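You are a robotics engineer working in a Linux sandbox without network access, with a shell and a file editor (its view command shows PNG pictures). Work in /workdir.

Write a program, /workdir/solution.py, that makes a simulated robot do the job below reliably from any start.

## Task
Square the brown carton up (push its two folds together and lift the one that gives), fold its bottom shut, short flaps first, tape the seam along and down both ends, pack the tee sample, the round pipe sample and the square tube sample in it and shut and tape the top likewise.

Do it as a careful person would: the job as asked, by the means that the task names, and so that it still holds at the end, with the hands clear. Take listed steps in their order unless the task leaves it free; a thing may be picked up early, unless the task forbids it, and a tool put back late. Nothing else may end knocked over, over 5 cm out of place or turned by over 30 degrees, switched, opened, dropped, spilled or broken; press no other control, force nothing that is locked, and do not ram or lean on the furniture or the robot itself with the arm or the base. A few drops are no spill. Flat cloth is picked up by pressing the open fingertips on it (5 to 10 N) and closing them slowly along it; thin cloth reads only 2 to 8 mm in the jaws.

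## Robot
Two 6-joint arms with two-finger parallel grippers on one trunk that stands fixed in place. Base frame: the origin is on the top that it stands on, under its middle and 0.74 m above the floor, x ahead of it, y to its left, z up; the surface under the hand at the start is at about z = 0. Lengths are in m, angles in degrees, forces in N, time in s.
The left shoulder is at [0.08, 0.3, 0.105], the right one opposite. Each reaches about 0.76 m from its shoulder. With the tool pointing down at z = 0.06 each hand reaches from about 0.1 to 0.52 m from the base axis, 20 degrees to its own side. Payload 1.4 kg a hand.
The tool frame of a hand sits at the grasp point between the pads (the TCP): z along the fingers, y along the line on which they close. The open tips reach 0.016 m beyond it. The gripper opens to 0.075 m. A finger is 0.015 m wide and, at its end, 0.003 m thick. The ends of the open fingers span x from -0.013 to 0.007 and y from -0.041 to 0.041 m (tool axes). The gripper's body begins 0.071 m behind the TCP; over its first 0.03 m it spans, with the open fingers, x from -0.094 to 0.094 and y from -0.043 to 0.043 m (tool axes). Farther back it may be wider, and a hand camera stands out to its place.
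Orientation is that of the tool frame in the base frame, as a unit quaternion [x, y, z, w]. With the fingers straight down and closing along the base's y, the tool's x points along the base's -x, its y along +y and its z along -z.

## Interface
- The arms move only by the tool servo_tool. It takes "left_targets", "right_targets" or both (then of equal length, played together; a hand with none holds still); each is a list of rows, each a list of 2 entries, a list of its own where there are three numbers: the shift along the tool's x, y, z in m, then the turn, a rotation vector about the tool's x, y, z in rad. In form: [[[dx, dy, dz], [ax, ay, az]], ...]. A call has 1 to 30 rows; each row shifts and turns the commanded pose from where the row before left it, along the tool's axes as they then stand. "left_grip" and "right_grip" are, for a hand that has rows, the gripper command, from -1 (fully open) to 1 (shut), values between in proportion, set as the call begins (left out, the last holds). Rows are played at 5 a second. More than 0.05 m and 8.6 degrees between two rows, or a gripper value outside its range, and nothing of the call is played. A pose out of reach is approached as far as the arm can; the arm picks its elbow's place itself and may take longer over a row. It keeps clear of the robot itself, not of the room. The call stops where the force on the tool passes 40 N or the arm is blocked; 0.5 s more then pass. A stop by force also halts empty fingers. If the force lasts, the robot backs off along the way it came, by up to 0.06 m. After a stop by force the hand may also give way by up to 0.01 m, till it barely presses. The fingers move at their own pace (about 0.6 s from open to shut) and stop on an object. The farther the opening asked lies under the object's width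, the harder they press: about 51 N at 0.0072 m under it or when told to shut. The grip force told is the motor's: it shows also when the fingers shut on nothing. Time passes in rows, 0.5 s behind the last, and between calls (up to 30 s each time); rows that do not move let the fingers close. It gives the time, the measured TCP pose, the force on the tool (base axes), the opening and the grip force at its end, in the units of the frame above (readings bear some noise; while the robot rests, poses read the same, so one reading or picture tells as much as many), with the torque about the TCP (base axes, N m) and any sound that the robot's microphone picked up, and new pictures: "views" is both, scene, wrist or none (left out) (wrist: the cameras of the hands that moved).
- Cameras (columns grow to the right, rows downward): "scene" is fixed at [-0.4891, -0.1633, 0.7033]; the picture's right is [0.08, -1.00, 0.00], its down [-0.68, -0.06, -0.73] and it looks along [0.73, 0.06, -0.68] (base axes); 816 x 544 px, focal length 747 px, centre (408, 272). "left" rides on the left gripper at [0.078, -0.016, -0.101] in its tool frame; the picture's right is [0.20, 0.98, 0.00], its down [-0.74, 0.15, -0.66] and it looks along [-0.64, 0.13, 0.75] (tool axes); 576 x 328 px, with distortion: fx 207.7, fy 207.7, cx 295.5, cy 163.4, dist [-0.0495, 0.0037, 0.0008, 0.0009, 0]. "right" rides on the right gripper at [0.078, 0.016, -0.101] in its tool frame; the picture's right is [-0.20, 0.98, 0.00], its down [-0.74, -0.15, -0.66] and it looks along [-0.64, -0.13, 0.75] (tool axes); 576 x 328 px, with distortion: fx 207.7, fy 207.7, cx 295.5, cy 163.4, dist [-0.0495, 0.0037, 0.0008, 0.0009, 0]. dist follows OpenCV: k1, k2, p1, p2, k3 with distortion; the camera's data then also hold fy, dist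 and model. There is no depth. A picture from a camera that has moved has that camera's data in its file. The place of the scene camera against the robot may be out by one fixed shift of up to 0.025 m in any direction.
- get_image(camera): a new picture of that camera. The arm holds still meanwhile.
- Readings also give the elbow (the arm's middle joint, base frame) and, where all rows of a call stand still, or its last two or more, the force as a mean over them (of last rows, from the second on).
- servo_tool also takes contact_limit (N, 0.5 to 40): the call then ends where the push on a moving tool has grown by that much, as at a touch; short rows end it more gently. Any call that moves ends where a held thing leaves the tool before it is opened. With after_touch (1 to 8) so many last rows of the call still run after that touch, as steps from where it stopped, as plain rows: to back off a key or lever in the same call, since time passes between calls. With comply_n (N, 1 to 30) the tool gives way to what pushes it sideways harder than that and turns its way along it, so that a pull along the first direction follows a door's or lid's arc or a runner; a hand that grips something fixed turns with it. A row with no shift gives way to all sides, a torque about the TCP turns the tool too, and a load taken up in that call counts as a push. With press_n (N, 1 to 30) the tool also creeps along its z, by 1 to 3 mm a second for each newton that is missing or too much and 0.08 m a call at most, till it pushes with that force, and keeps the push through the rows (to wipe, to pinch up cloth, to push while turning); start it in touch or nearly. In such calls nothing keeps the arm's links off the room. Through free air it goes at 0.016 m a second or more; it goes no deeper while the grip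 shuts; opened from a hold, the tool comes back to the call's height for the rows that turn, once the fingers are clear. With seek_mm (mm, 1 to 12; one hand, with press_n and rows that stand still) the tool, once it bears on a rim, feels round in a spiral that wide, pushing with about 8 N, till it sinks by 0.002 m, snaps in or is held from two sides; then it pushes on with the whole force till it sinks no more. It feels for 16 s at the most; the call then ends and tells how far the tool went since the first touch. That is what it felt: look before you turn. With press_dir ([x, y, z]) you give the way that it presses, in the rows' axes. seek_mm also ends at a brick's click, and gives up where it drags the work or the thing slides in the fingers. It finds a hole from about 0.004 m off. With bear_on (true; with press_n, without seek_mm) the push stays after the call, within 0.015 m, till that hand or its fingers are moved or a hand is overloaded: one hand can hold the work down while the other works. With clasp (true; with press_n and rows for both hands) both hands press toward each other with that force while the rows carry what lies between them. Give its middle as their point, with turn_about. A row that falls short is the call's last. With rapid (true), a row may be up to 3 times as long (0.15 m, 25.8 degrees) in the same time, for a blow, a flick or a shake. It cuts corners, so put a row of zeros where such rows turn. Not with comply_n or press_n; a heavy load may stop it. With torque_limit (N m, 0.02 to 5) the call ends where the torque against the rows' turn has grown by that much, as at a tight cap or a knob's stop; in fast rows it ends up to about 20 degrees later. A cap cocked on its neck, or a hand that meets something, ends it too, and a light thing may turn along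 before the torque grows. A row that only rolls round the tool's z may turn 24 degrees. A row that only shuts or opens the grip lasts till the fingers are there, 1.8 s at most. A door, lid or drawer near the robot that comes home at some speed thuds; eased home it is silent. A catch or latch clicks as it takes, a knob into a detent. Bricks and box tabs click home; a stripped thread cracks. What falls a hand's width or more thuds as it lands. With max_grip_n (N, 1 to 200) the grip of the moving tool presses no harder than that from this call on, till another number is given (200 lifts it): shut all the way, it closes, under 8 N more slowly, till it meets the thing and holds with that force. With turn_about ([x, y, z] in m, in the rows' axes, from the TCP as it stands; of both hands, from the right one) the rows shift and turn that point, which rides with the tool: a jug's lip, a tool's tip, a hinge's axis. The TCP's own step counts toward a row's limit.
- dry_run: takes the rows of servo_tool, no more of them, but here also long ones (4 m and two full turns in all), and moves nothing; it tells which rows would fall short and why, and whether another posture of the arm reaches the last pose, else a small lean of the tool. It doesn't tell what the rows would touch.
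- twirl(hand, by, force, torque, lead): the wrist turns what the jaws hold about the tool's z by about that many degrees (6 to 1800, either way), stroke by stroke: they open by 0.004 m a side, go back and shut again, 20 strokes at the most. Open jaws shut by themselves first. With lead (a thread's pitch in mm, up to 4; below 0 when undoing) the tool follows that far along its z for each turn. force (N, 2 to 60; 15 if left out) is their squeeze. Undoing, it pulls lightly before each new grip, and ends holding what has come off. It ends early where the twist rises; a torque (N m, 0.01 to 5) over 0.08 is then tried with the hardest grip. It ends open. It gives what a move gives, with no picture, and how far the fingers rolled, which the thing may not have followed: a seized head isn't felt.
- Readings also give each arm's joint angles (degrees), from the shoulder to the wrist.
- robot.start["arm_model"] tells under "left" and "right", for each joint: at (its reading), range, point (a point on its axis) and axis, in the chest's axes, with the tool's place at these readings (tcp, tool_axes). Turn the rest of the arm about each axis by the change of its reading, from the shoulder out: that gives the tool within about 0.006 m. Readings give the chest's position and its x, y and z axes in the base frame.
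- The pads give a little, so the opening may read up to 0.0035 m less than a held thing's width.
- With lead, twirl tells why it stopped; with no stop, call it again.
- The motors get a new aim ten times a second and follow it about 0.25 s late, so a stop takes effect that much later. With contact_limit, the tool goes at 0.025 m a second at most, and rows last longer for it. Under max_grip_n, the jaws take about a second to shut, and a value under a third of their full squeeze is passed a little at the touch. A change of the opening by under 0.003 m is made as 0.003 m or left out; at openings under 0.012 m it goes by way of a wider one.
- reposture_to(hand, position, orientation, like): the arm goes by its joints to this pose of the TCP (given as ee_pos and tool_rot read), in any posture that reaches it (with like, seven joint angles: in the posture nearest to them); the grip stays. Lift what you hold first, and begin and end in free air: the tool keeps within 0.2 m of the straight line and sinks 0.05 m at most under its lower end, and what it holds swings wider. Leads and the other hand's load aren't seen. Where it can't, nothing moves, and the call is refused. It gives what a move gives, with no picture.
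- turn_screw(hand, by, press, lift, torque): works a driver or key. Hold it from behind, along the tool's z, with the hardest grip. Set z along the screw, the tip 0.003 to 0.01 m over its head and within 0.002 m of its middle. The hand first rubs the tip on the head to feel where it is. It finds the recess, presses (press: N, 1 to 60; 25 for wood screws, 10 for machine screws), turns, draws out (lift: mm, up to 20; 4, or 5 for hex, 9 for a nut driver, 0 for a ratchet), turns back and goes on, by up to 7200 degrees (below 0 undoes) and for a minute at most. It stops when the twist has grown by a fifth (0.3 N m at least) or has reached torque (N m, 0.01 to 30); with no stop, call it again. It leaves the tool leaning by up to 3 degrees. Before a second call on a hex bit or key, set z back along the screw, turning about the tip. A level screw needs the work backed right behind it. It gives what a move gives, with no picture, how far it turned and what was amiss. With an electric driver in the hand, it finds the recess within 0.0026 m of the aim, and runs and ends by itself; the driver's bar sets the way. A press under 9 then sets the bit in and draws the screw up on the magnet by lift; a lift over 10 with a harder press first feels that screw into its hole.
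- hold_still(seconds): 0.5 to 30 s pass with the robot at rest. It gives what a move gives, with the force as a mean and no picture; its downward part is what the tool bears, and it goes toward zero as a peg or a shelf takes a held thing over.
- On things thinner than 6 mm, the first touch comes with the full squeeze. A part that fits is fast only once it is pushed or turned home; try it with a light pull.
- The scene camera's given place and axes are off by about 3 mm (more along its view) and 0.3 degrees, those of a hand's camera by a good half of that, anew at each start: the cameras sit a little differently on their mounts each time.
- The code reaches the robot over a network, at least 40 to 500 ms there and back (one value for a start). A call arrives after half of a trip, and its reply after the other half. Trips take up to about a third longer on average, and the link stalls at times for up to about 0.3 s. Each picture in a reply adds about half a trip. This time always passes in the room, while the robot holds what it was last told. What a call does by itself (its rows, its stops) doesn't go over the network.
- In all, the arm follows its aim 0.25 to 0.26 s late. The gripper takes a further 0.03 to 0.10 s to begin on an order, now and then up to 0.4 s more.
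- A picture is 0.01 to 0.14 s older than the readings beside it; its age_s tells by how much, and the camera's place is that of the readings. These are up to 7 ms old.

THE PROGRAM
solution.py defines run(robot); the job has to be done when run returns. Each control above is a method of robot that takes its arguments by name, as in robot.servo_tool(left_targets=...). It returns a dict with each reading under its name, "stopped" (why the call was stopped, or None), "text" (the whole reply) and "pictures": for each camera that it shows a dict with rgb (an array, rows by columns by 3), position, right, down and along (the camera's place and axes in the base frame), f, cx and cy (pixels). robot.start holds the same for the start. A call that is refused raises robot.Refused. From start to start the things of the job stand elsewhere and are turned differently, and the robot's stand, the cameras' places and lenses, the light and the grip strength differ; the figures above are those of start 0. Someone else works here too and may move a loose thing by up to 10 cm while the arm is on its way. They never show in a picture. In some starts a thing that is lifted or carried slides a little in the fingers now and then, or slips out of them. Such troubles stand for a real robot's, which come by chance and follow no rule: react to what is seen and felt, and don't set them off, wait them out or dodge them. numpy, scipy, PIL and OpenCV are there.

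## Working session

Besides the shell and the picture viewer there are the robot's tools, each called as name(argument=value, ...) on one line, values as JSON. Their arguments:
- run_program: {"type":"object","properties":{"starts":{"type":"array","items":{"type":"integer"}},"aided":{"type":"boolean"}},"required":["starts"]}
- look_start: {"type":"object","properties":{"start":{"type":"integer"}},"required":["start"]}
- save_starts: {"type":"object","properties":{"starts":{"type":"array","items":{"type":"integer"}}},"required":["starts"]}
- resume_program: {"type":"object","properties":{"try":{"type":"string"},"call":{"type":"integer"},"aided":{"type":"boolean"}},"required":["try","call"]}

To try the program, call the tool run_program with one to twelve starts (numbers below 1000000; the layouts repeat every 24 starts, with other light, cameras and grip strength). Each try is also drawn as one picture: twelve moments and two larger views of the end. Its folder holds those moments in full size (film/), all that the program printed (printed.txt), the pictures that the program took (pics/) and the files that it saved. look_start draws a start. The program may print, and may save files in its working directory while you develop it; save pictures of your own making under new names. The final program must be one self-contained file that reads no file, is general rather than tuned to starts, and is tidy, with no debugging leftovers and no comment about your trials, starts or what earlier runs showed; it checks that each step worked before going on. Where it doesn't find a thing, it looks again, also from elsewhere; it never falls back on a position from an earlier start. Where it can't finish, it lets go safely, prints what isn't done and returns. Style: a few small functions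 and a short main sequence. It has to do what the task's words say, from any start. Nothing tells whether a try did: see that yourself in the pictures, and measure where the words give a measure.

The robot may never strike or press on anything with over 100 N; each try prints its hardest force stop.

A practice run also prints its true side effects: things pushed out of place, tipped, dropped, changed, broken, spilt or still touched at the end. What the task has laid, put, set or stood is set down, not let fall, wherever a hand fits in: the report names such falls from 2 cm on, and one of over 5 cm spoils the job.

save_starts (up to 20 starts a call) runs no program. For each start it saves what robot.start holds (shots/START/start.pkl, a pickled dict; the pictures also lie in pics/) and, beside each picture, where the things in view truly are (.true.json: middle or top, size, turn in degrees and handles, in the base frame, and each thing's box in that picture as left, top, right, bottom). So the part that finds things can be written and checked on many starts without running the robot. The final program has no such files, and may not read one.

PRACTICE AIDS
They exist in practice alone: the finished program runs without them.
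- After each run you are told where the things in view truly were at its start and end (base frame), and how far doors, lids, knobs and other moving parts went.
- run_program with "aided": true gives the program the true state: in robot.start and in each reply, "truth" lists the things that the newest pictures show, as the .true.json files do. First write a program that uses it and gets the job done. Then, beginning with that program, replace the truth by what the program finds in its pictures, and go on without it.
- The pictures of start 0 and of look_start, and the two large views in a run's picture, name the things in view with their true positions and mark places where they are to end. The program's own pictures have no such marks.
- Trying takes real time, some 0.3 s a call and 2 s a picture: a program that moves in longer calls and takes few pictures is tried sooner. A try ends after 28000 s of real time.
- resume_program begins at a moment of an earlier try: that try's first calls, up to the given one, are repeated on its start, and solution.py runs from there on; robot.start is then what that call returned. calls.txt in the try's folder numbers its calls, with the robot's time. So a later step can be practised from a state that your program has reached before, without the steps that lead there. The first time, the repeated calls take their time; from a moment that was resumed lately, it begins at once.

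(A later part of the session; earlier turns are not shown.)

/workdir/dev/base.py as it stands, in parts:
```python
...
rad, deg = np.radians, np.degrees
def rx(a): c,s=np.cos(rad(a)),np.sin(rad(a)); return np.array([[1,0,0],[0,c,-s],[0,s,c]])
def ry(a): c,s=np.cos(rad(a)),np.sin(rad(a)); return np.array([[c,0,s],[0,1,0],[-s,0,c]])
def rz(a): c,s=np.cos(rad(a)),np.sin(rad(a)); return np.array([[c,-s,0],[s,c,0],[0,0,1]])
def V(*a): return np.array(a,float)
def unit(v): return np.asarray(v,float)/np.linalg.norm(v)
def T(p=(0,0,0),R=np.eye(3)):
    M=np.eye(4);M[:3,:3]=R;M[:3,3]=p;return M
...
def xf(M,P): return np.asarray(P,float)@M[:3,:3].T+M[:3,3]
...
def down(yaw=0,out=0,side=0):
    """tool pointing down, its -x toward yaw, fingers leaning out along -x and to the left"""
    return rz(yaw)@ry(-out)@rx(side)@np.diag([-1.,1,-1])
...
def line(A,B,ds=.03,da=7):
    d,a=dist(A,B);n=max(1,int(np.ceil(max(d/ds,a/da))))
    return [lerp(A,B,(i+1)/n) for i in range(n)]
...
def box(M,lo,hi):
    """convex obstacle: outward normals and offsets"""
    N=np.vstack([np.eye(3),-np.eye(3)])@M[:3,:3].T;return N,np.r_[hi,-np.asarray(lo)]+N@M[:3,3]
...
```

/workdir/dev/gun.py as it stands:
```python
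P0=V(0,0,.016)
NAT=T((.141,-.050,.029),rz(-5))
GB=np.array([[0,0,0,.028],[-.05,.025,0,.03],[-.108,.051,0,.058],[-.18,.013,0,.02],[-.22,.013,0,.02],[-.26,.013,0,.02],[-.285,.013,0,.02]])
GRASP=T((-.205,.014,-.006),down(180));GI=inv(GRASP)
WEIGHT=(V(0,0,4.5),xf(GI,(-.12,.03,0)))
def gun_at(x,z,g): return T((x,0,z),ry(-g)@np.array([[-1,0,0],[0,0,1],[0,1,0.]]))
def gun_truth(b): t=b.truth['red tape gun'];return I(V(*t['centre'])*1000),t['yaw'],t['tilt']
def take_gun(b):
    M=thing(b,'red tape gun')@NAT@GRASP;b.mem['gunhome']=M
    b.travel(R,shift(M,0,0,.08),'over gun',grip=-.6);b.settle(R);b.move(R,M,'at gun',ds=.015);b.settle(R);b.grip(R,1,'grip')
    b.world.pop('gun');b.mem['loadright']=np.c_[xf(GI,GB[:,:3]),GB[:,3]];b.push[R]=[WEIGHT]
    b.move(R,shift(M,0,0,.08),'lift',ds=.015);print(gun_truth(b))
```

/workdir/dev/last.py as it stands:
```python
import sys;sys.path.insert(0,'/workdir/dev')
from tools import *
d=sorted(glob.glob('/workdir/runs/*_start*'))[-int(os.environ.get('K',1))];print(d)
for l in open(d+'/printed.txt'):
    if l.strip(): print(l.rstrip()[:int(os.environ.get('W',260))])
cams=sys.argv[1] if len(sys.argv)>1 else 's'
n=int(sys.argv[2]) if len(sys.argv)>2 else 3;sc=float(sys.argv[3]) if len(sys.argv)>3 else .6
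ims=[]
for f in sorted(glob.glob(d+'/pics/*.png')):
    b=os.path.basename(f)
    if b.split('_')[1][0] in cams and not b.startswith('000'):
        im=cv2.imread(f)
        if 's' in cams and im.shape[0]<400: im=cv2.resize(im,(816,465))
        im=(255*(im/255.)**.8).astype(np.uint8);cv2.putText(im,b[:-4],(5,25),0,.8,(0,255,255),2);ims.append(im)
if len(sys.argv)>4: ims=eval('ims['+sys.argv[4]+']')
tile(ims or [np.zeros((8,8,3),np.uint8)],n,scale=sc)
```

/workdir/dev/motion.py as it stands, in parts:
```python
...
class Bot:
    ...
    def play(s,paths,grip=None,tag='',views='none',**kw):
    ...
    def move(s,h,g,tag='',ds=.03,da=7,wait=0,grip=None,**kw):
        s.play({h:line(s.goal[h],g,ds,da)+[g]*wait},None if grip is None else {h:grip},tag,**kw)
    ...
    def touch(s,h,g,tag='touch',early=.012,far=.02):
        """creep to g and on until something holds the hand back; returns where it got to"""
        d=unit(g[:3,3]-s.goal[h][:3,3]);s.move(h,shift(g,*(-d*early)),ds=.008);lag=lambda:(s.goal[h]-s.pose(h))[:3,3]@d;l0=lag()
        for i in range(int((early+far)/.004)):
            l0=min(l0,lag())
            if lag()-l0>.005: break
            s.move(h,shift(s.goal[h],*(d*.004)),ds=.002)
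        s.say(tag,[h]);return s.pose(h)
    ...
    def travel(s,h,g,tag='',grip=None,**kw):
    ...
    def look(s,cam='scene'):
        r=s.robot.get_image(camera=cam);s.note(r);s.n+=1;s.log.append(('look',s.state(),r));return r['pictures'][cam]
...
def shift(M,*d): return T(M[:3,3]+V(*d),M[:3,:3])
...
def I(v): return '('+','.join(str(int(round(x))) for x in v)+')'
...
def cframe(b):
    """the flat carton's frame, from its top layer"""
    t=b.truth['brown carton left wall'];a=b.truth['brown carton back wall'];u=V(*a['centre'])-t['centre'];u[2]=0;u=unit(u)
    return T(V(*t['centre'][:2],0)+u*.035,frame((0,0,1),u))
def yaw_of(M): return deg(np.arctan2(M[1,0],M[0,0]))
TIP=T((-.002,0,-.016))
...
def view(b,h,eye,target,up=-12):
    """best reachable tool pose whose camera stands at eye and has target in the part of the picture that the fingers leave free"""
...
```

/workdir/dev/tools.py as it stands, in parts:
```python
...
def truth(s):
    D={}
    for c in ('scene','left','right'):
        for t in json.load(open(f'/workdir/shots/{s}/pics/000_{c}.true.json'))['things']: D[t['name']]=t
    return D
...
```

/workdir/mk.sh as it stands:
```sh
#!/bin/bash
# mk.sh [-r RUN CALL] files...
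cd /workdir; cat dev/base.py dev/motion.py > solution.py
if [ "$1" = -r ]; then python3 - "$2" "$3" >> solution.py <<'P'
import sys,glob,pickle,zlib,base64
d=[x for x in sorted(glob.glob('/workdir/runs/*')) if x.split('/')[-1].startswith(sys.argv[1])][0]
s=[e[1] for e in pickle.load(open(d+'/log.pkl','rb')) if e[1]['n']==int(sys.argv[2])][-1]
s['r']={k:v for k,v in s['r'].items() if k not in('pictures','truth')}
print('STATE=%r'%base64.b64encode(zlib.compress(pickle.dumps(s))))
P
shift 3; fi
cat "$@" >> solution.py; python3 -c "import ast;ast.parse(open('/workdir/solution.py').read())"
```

```bash
cd /workdir; python3 dev/last.py l 3 .95 | cut -c1-100
```

```text
/workdir/runs/029_start12
#39 eye t61 |l p(253,-192,67) e(-2,3,1) a(0,1,0) F(-3,8,0) g0 W2.0 B0/?/0/0 T0/?/0/0 C(201,-101,2)y-
#40 pre t62 |r p(299,-217,257) e(-1,0,-3) a(0,1,0) F(-1,4,1) g22 W2.0 B0/?/0/0 T0/?/0/0 C(201,-101,2
('(317,-262,201)', -65.0, 89)
#46 touch t70 |r p(300,-217,225) e(0,0,12) a(1,-2,0) F(-2,5,2) g22 W2.0 B0/?/0/0 T0/?/0/0 C(201,-102
('(321,-261,169)', -60.0, 92)
#47 press t72 |r p(298,-215,214) e(-2,2,-11) a(1,2,0) F(-7,2,11) g22 W2.0 B0/?/0/0 T0/?/0/0 C(201,-1
('(320,-260,168)', -62.0, 91)
#49 go t75 |r p(284,-187,208) e(4,-5,-17) a(-2,2,-2) F(0,-7,10) g22 W2.0 B0/?/0/0 T0/?/0/0
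('(305,-239,165)', -67.0, 89) [-0.92, -0.48, 0.18]
#50 up t79 |r p(277,-173,276) e(1,0,1) a(0,-1,0) F(3,-3,-10) g22 W2.0 B0/?/0/0 T0/?/0/0
('(297,-222,224)', -61.0, 92) [0.39, 0.01, 0.09]
   >> ['right hand out of reach, approached as far as the arm can: row 3 (row 3: the arm would meet 
ABORT stop pre
END call 52
```

View /workdir/viz/a.png

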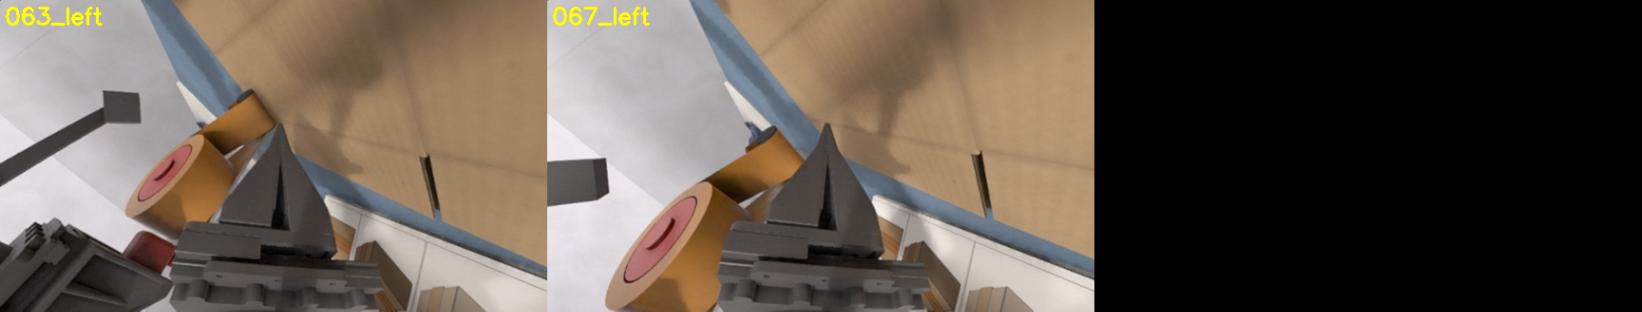

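```bash
cd /workdir; cat > dev/p14.py <<'E'
def job(b):
    C=cframe(b);S=C@T((.15,.025,.013),rz(180));t=S[:3,0];b.bias[R]*=0
    at=lambda x,z,g,k=5:S@T((0,0,z+.0125),rx(-k))@gun_at(x,0,g)@GRASP
    b.travel(L,view(b,L,xf(C,(-.03,-.06,.12)),xf(C,(.18,.03,.02)),-22),'eye')
    for g,x,d in((90,-.05,.05),(120,-.04,.05),(75,.0,-.06)):
        b.move(R,at(x,.05,g),'pre');print(gun_truth(b))
        b.goal[R]=b.touch(R,at(x,0,g),early=.024,far=.01);M=b.goal[R];print(gun_truth(b))
        b.push[R]=[WEIGHT,(V(0,0,-15),GI[:3,3])];b.move(R,M,'press',wait=12);print(gun_truth(b));b.look('left')
        b.move(R,shift(M,*(t*d)),'go',ds=.004);print(gun_truth(b),b.r['right_moment']);M=b.goal[R]
        b.push[R]=[WEIGHT];b.move(R,shift(M,*(V(0,0,.05))),'up',ds=.005);print(gun_truth(b),b.r['right_moment']);b.look('left')
E
./mk.sh -r 029 51 dev/gun.py dev/p14.py; python3 dev/mock.py 12 | grep -v "^(" | cut -c1-150
```

```text
END call 97
```

resume_program(try="029_start12", call=51, aided=true)

```text
start 12: the program ran to its end; ended at 145 s after 43 calls; force stops 0; side effects: lab tape gun is still touched; picture: runs/030_start12/film.png
truly, at the start (base frame, m): tee sample middle [0.763, -0.298, 0.018], turned 95.0 degrees; brown carton inside top [0.145, -0.155, 0.079], turned -72.0 degrees; round pipe sample middle [0.749, -0.124, 0.019], turned 77.0 degrees; square tube sample middle [0.68, -0.454, 0.015], turned -110.0 degrees; brown carton back top flap middle [0.318, -0.257, 0.011], turned to 0.0 degrees (shut 90.0, open 0.0); brown carton back wall middle [0.233, -0.284, 0.011], turned to 178.0 degrees (shut 90.0, open 0.0); red tape gun middle [0.471, -0.48, 0.029], turned 50.0 degrees; leaflet middle [0.466, 0.017, 0.133], turned -43.0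 degrees; brown carton front top flap middle [0.273, -0.114, 0.002], turned to 0.0 degrees (shut 90.0, open 0.0); brown carton back bottom flap middle [0.149, -0.311, 0.011], turned to 0.0 degrees (shut 90.0, open 0.0); brown carton left top flap middle [0.258, -0.082, 0.008], turned to 0.0 degrees (shut 90.0, open 0.0); brown carton left wall middle [0.177, -0.108, 0.008], turned to 2.0 degrees (shut 90.0, open 0.0); brown carton front bottom flap middle [0.103, -0.168, 0.002], turned to 0.0 degrees (shut 90.0, open 0.0); brown carton left bottom flap middle [0.096, -0.133, 0.008], turned to 0.0 degrees (shut 90.0, open 0.0)
truly, at the end (base frame, m): tee sample middle [0.763, -0.298, 0.018], turned 95.0 degrees; brown carton inside top [0.162, -0.123, 0.079], turned -61.0 degrees; round pipe sample middle [0.749, -0.124, 0.019], turned 77.0 degrees; square tube sample middle [0.68, -0.454, 0.015], turned -110.0 degrees; red tape gun middle [0.309, -0.273, 0.223], turned -64.0 degrees; brown carton front top flap middle [0.279, -0.058, 0.002], turned to 0.1 degrees (shut 90.0, open 0.0); brown carton left wall middle [0.184, -0.071, 0.008], turned to 2.0 degrees (shut 90.0, open 0.0); brown carton left top flap middle [0.259, -0.029, 0.008], turned to 0.1 degrees (shut 90.0, open 0.0); brown carton back wall middle [0.274, -0.232, 0.011], turned to 178.0 degrees (shut 90.0, open 0.0); brown carton back top flap middle [0.352, -0.189, 0.011], turned to 0.0 degrees (shut 90.0, open 0.0); brown carton front bottom flap middle [0.124, -0.144, 0.002], turned to 0.0 degrees (shut 90.0, open 0.0); brown carton left bottom flap middle [0.11, -0.112, 0.008], turned to 0.0 degrees (shut 90.0, open 0.0); brown carton back bottom flap middle [0.196, -0.276, 0.011], turned to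 0.0 degrees (shut 90.0, open 0.0); leaflet middle [0.464, 0.011, 0.133], turned -42.0 degrees
truly, parts that move: brown carton back top flap turns from 90 (shut) to 0 (open) degrees: 0 at the start, 0 to 0 on the way, 0 at the end; brown carton back wall turns from 90 (shut) to 0 (open) degrees: 178 at the start, 178 to 178 on the way, 178 at the end; brown carton front top flap turns from 90 (shut) to 0 (open) degrees: 0 at the start, 0 to 0.1 on the way, 0.1 at the end; brown carton back bottom flap turns from 90 (shut) to 0 (open) degrees: 0 at the start, 0 to 0 on the way, 0 at the end; brown carton left top flap turns from 90 (shut) to 0 (open) degrees: 0 at the start, 0 to 0.1 on the way, 0.1 at the end; brown carton left wall turns from 90 (shut) to 0 (open) degrees: 2 at the start, 2 to 2 on the way, 2 at the end; brown carton front bottom flap turns from 90 (shut) to 0 (open) degrees: 0 at the start, 0 to 0 on the way, 0 at the end; brown carton left bottom flap turns from 90 (shut) to 0 (open) degrees: 0 at the start, 0 to 0 on the way, 0 at the end
```

```bash
cd /workdir; python3 dev/last.py l 3 .95 | cut -c1-80
```

```text
/workdir/runs/030_start12
#52 eye t80 |l p(249,-141,68) e(-1,2,-13) a(2,0,-1) F(3,-7,-2) g0 W2.0 B0/?/0/0 
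#53 pre t82 |r p(320,-289,272) e(3,-7,-9) a(1,1,-2) F(-2,1,-10) g22 W2.0 B0/?/0/
('(328,-309,204)', 126.0, 89)
#61 touch t92 |r p(316,-284,231) e(-1,-2,4) a(0,-1,-1) F(0,0,1) g22 W2.0 B0/?/0/
('(328,-305,164)', 88.0, 91)
#62 press t95 |r p(314,-285,219) e(-2,0,-12) a(2,3,0) F(1,2,11) g22 W2.0 B0/?/0/
('(326,-301,160)', 103.0, 91)
#64 go t98 |r p(293,-244,224) e(1,-4,-7) a(1,2,-1) F(2,-6,7) g22 W2.0 B0/?/0/0 T
('(302,-264,163)', 103.0, 91) [0.39, 0.01, 0.08]
#65 up t102 |r p(295,-244,280) e(3,-3,-1) a(0,-1,-1) F(0,-2,-10) g22 W2.0 B0/?/0
('(303,-266,212)', 67.0, 91) [0.12, -0.07, -0.03]
#67 pre t103 |r p(366,-363,238) e(3,-4,-8) a(1,1,-2) F(-1,5,-6) g22 W2.0 B0/?/0/
('(368,-354,175)', 115.0, 92)
#76 touch t114 |r p(364,-361,187) e(0,-2,-1) a(1,0,0) F(2,2,0) g22 W2.0 B0/?/0/0
('(368,-353,125)', 115.0, 93)
#77 press t117 |r p(361,-359,176) e(-3,3,-11) a(-2,0,1) F(2,0,7) g22 W2.0 B0/?/0
('(366,-352,115)', 117.0, 92)
#79 go t121 |r p(340,-319,181) e(0,-2,-6) a(-4,-2,0) F(1,-7,6) g22 W2.0 B0/?/0/0
('(343,-316,119)', 118.0, 90) [0.76, 0.59, 0.22]
#80 up t123 |r p(342,-319,233) e(3,-2,-4) a(-1,0,-1) F(-2,-2,-9) g22 W2.0 B0/?/0
('(341,-314,170)', 118.0, 90) [-0.22, -0.16, 0.05]
#82 pre t126 |r p(263,-180,280) e(-4,11,4) a(2,-1,4) F(2,1,-10) g22 W2.0 B0/?/0/
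('(275,-214,216)', -63.0, 89)
#89 touch t134 |r p(267,-192,238) e(0,-1,11) a(1,-2,0) F(0,-1,2) g22 W2.0 B0/?/0
('(279,-230,175)', -67.0, 89)
#90 press t138 |r p(266,-192,228) e(-1,0,-10) a(1,2,0) F(-5,-3,11) g22 W2.0 B0/?
('(280,-230,173)', -68.0, 89)
#92 go t142 |r p(294,-238,224) e(-2,7,-13) a(6,6,1) F(-6,5,14) g22 W2.0 B0/?/0/0
('(306,-263,168)', -69.0, 90) [0.24, 0.57, -0.03]
#93 up t145 |r p(297,-242,286) e(1,2,-2) a(1,0,1) F(0,1,-11) g22 W2.0 B0/?/0/0 T
('(309,-273,223)', -63.0, 90) [0.2, -0.12, 0.04]
END call 94
```

View /workdir/viz/a.png

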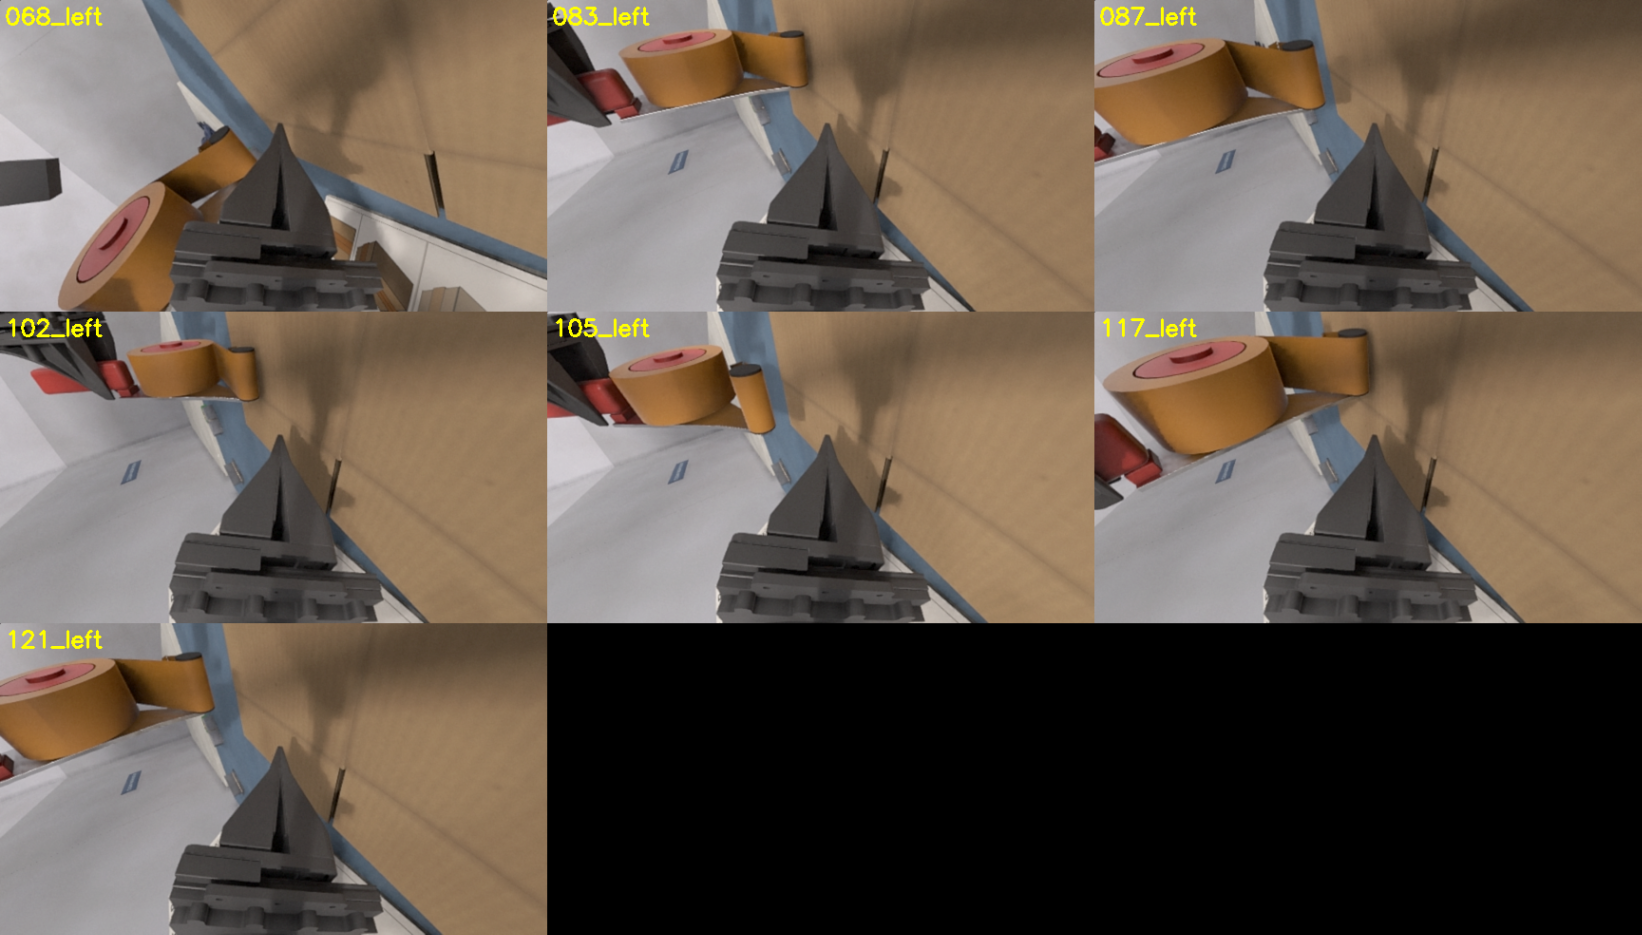

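```bash
cd /workdir
cat > dev/cart.py <<'E'
def W(b):
    N=b.truth_now
    return 180-N['brown carton back wall']['now'] if 'brown carton back wall' in N else N['brown carton left wall']['now']
def part(b,n): return V(*b.truth['brown carton '+n]['centre'])
def cpose(b):
    """true pose of the square carton: origin mid of the walls, x to the right wall, y to the top, z to the back wall"""
    Q={'left wall':(-.112,0,0),'right wall':(.112,0,0),'back wall':(0,0,.077),'':(0,0,-.077)}
    for w,p in list(Q.items()):
        w=w.split(' ')[0] or 'front';p=V(*p)
        for e,k in(('top',1),('bottom',-1)):
            t=b.truth_now.get(f'brown carton {w} {e} flap')
            if t: a=rad(t['now']);Q[f'{w} {e} flap']=p-unit(p)*.0375*np.sin(a)+V(0,k*(.05+.0375*np.cos(a)),0)
    K=[k for k in Q if ('brown carton '+k).strip() in b.truth_now]
    A=np.array([Q[k] for k in K],float);B=np.array([b.truth_now[('brown carton '+k).strip()]['centre'] for k in K])
    r=Rot.align_vectors(B-B.mean(0),A-A.mean(0))[0].as_matrix();return T(B.mean(0)-r@A.mean(0),r)
def cshow(b):
    if 'MOCK' in globals(): return
    M=cpose(b);print('   carton',I(M[:3,3]*1000),I(Rot.from_matrix(M[:3,:3]).as_euler('ZYX',degrees=True)),f'W{W(b):.0f}')
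E
cat > dev/p15.py <<'E'
P0=V(0,0,.016)
def fold(th): return V(.11+.15*np.cos(rad(th)),0,.004+.15*np.sin(rad(th)))
def job(b):
    t=b.truth['brown carton'];C=T((*t['centre'][:2],0),rz(t['yaw']));u=C[:3,0]
    b.move(R,b.goal[R],'hold',wait=28);b.move(R,b.goal[R],'hold',wait=28)
    b.push[R]=[];g=b.goal[R]
    for th in(130,115,100,85): b.move(R,shift(g,*(C[:3,:3]@(fold(th)-fold(145)+V(.003,0,.003)))),f'back{th}',ds=.01)
    b.move(R,shift(b.goal[R],*(u*.03+V(0,0,.02))),'wait',wait=5,views='scene');cshow(b)
    M=cpose(b) if 'MOCK' not in globals() else C;C=T(M[:3,3]*(1,1,0),rz(yaw_of(M)))
    O={L:ry(-45)@down(90),R:ry(30)@down(90,15)};sg={L:-1,R:1}
    at=lambda h,C,y,z,d=0:C@T((sg[h]*(.116+d),y,z),O[h])@TIP
    y,z=-.04,.05
    b.world['carton']=box(C,(-.114,-.126,0),(.114,.126,.158))
    for h in(R,L): b.travel(h,at(h,C,y,z,.025),'pre')
    b.play({h:line(b.goal[h],at(h,C,y,z),.006) for h in O},tag='in')
    def go(Cs,tag,**kw):
        for h in O: b.push[h]=[(-sg[h]*Cs[-1][:3,0]*5,P0)]
        b.play({h:[at(h,c,y,z) for c in Cs] for h in O},tag=tag,**kw);cshow(b)
    go([C]*4,'clasp');G=T((.274,-.19,0),rz(-55))
    go(line(C,G,.01,3),'slide',views='scene')
    for i in range(6): go(line(shift(G,0,0,.025*i),shift(G,0,0,.025*(i+1)),.008),'lift',views='scene' if i in(2,5) else 'none')
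E
./mk.sh -r 026 84 dev/cart.py dev/p15.py; python3 dev/mock.py 12 | cut -c1-150
```

```text
! self right in 0.002
! self right clasp 0.002
ABORT out of reach right -0.4 [-16.  13.  93.  88. -30. -51.]
END call 98
```

```bash
cd /workdir && ls && ls dev && cat mk.sh && cat dev/base.py
```

```text
dev
mk.sh
pics
runs
shots
solution.py
start0
viz
base.py
cart.py
col.pkl
fitcol.py
fitcol2.py
gun.py
gunplan.py
kin.py
last.py
mock.py
mont.py
motion.py
p1.py
p10.py
p11.py
p12.py
p13.py
p14.py
p15.py
p2.py
p3.py
p4.py
p5.py
p6.py
p7.py
p8.py
p9.py
t.py
tools.py
#!/bin/bash
# mk.sh [-r RUN CALL] files...
cd /workdir; cat dev/base.py dev/motion.py > solution.py
if [ "$1" = -r ]; then python3 - "$2" "$3" >> solution.py <<'P'
import sys,glob,pickle,zlib,base64
d=[x for x in sorted(glob.glob('/workdir/runs/*')) if x.split('/')[-1].startswith(sys.argv[1])][0]
s=[e[1] for e in pickle.load(open(d+'/log.pkl','rb')) if e[1]['n']==int(sys.argv[2])][-1]
s['r']={k:v for k,v in s['r'].items() if k not in('pictures','truth')}
print('STATE=%r'%base64.b64encode(zlib.compress(pickle.dumps(s))))
P
shift 3; fi
cat "$@" >> solution.py; python3 -c "import ast;ast.parse(open('/workdir/solution.py').read())"
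import numpy as np, cv2, pickle, time
from scipy.spatial.transform import Rotation as Rot
np.set_printoptions(precision=4, suppress=True, linewidth=200)
rad, deg = np.radians, np.degrees
def rx(a): c,s=np.cos(rad(a)),np.sin(rad(a)); return np.array([[1,0,0],[0,c,-s],[0,s,c]])
def ry(a): c,s=np.cos(rad(a)),np.sin(rad(a)); return np.array([[c,0,s],[0,1,0],[-s,0,c]])
def rz(a): c,s=np.cos(rad(a)),np.sin(rad(a)); return np.array([[c,-s,0],[s,c,0],[0,0,1]])
def V(*a): return np.array(a,float)
def unit(v): return np.asarray(v,float)/np.linalg.norm(v)
def T(p=(0,0,0),R=np.eye(3)):
    M=np.eye(4);M[:3,:3]=R;M[:3,3]=p;return M
def inv(M): return T(-M[:3,:3].T@M[:3,3],M[:3,:3].T)
def rotvec(R): return Rot.from_matrix(R).as_rotvec()
def rot(v): return Rot.from_rotvec(v).as_matrix()
def xf(M,P): return np.asarray(P,float)@M[:3,:3].T+M[:3,3]
BASE={'left':V(.06,.3,.105),'right':V(.06,-.3,.105)}
SIGN={'left':V(-1,1,1,1,-1,-1),'right':V(1,1,1,1,1,1)}
LO={'left':V(-173,-88,2,-88,-88,-118),'right':V(-148,-88,2,-88,-88,-118)}
HI={'left':V(148,118,175,88,88,118),'right':V(173,118,175,88,88,118)}
R0=np.array([[0,0,1.],[0,1,0],[-1,0,0]])
UP,FORE,BEND=.264,np.hypot(.245,.06),deg(np.arctan2(.06,.245))
def qread(h,a): return (V(a[0],a[1],a[3],a[4],a[5]-90,a[6]))*SIGN[h]
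def chain(h,q):
    A=rz(q[0]);s=BASE[h]+A@V(.02,0,0)
    e=s+A@ry(q[1])@V(0,0,UP);w=e+A@ry(q[1]+q[2]-BEND)@V(0,0,FORE)
    B=A@ry(q[1]+q[2]+q[3]-90);c=w+B@V(.074,0,0)
    R=B@rz(-q[4])@rx(q[5])@R0
    return T(c+R@V(.044,0,.1663),R),(s,e,w,c)
def fk(h,q): return chain(h,q)[0]
def ik(h,M):
    R=M[:3,:3];c=M[:3,3]-R@V(.044,0,.1663)-BASE[h]
    q1=deg(np.arctan2(c[1],c[0]));L=rz(-q1)@R@R0.T;z=L[:,0]
    q5=-deg(np.arcsin(np.clip(z[1],-1,1)));pitch=deg(np.arctan2(-z[2],z[0]))
    if pitch<-120: pitch+=360
    X=rz(q5)@ry(-pitch)@L;q6=deg(np.arctan2(X[2,1],X[1,1]))
    r=np.hypot(c[0],c[1])-.02-.074*np.cos(rad(pitch));hh=c[2]+.074*np.sin(rad(pitch))
    d=np.hypot(r,hh);cs=(d*d-UP*UP-FORE*FORE)/(2*UP*FORE)
    g=np.arccos(np.clip(cs,-1,1))
    q2=deg(np.arctan2(r,hh)-np.arctan2(FORE*np.sin(g),UP+FORE*np.cos(g)));q3=deg(g)+BEND
    q=V(q1,q2,q3,pitch+90-q2-q3,q5,q6)
    m=min((q-LO[h]).min(),(HI[h]-q).min(),(UP+FORE-d)*1000)
    return q,m
def down(yaw=0,out=0,side=0):
    """tool pointing down, its -x toward yaw, fingers leaning out along -x and to the left"""
    return rz(yaw)@ry(-out)@rx(side)@np.diag([-1.,1,-1])
def lerp(A,B,t): return T(A[:3,3]+(B[:3,3]-A[:3,3])*t,A[:3,:3]@rot(rotvec(A[:3,:3].T@B[:3,:3])*t))
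def dist(A,B): return np.linalg.norm(A[:3,3]-B[:3,3]),deg(np.linalg.norm(rotvec(A[:3,:3].T@B[:3,:3])))
def line(A,B,ds=.03,da=7):
    d,a=dist(A,B);n=max(1,int(np.ceil(max(d/ds,a/da))))
    return [lerp(A,B,(i+1)/n) for i in range(n)]
def rows_of(A,path):
    out=[]
    for B in path:
        D=inv(A)@B;out.append([D[:3,3].tolist(),rotvec(D[:3,:3]).tolist()]);A=B
    return out
def pose_of(r,h): return T(r[h+'_ee_pos'],Rot.from_quat(r[h+'_tool_rot']).as_matrix())
def project(pic,P):
    P=np.atleast_2d(P)-pic['position'];x=P@pic['right'];y=P@pic['down'];z=P@pic['along']
    x=x/z;y=y/z
    if 'dist' in pic:
        k1,k2,p1,p2,k3=pic['dist'];r=x*x+y*y;f=1+k1*r+k2*r*r+k3*r**3
        x,y=x*f+2*p1*x*y+p2*(r+2*x*x),y*f+p1*(r+2*y*y)+2*p2*x*y
    return np.stack([pic['f']*x+pic['cx'],pic.get('fy',pic['f'])*y+pic['cy']],-1)
def rays(pic,uv):
    uv=np.atleast_2d(np.asarray(uv,float));K=np.array([[pic['f'],0,pic['cx']],[0,pic.get('fy',pic['f']),pic['cy']],[0,0,1.]])
    n=cv2.undistortPoints(uv.reshape(-1,1,2),K,np.asarray(pic.get('dist',np.zeros(5)),float)).reshape(-1,2)
    return n[:,:1]*pic['right']+n[:,1:]*pic['down']+pic['along']
def on_plane(pic,uv,z=0):
    d=rays(pic,uv);return pic['position']+d*((z-pic['position'][2])/d[:,2:])
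def jac(h,q):
    M=fk(h,q);J=np.zeros((6,6))
    for i in range(6):
        d=np.zeros(6);d[i]=.01;N=fk(h,q+d)
        J[:3,i]=(N[:3,3]-M[:3,3])/rad(.01);J[3:,i]=rotvec(N[:3,:3]@M[:3,:3].T)/rad(.01)
    return J
def jline(h,A,B,ds=.04,da=7.5):
    a,b=ik(h,A)[0],ik(h,B)[0]
    P=[fk(h,a+(b-a)*t) for t in np.linspace(0,1,21)]
    n=int(np.ceil(max(max(dist(P[i],P[i+1])[0]/ds,dist(P[i],P[i+1])[1]/da) for i in range(20))*20))+1
    return [fk(h,a+(b-a)*(i+1)/n) for i in range(n)]
def seg(P,A,B):
    d=B-A;t=np.clip((P-A)@d/max(d@d,1e-9),0,1);return np.linalg.norm(P-A-t[...,None]*d,axis=-1)
def balls(h,q,gap=.075):
    """centres and radii of balls that fill the hand (9), the wrist (2) and the arm"""
    M,(s,e,w,c)=chain(h,q);g=gap/2;k=.016 if h=='right' else -.016
    S=np.array([[0,g,.002,.013],[0,-g,.002,.013],[.08,k,-.11,.024],[-.06,.025,-.074,.035],[-.06,-.025,-.074,.035],[-.018,g+.005,-.04,.026],[-.018,-g-.005,-.04,.026],[-.044,0,-.14,.04],[.03,0,-.1,.02]])
    P=np.vstack([xf(M,S[:,:3]),c,w,[e+(w-e)*t for t in np.arange(0,1,.17)],[s+(e-s)*t for t in(.4,.7)]])
    return P,np.r_[S[:,3],.042,.042,[.035]*8],(s,e)
def selfclear(h,q,gap=.075):
    P,r,(s,e)=balls(h,q,gap);B=BASE[h]*(1,1,0);O=B*(1,-1,0)
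    return min((seg(P[:9],B,B+(0,0,.081))-.065-r[:9]).min(),(seg(P[:9],s,e)-.039-r[:9]).min(),(seg(P,V(0,0,0),V(0,0,.055))-.048-r).min(),(seg(P,V(0,0,.1),V(-.195,0,.6))-.02-r).min(),(seg(P,O,O+(0,0,.2))-.065-r).min())
def apart(ql,qr,gl=.075,gr=.075):
    P,r,_=balls('left',ql,gl);Q,t,_=balls('right',qr,gr)
    return (np.linalg.norm(P[:,None]-Q,axis=-1)-r[:,None]-t).min()
def box(M,lo,hi):
    """convex obstacle: outward normals and offsets"""
    N=np.vstack([np.eye(3),-np.eye(3)])@M[:3,:3].T;return N,np.r_[hi,-np.asarray(lo)]+N@M[:3,3]
def tent(M):
    N=np.array([[1,0,0],[-1,0,0],[0,0,1],[0,-.94,.342],[0,.94,.342]])@M[:3,:3].T;return N,V(.21,.21,.265,.093,.093)+N@M[:3,3]
def outside(P,r,obs): return min([((P@N.T-d).max(1)-r).min() for N,d in obs],default=1)
```

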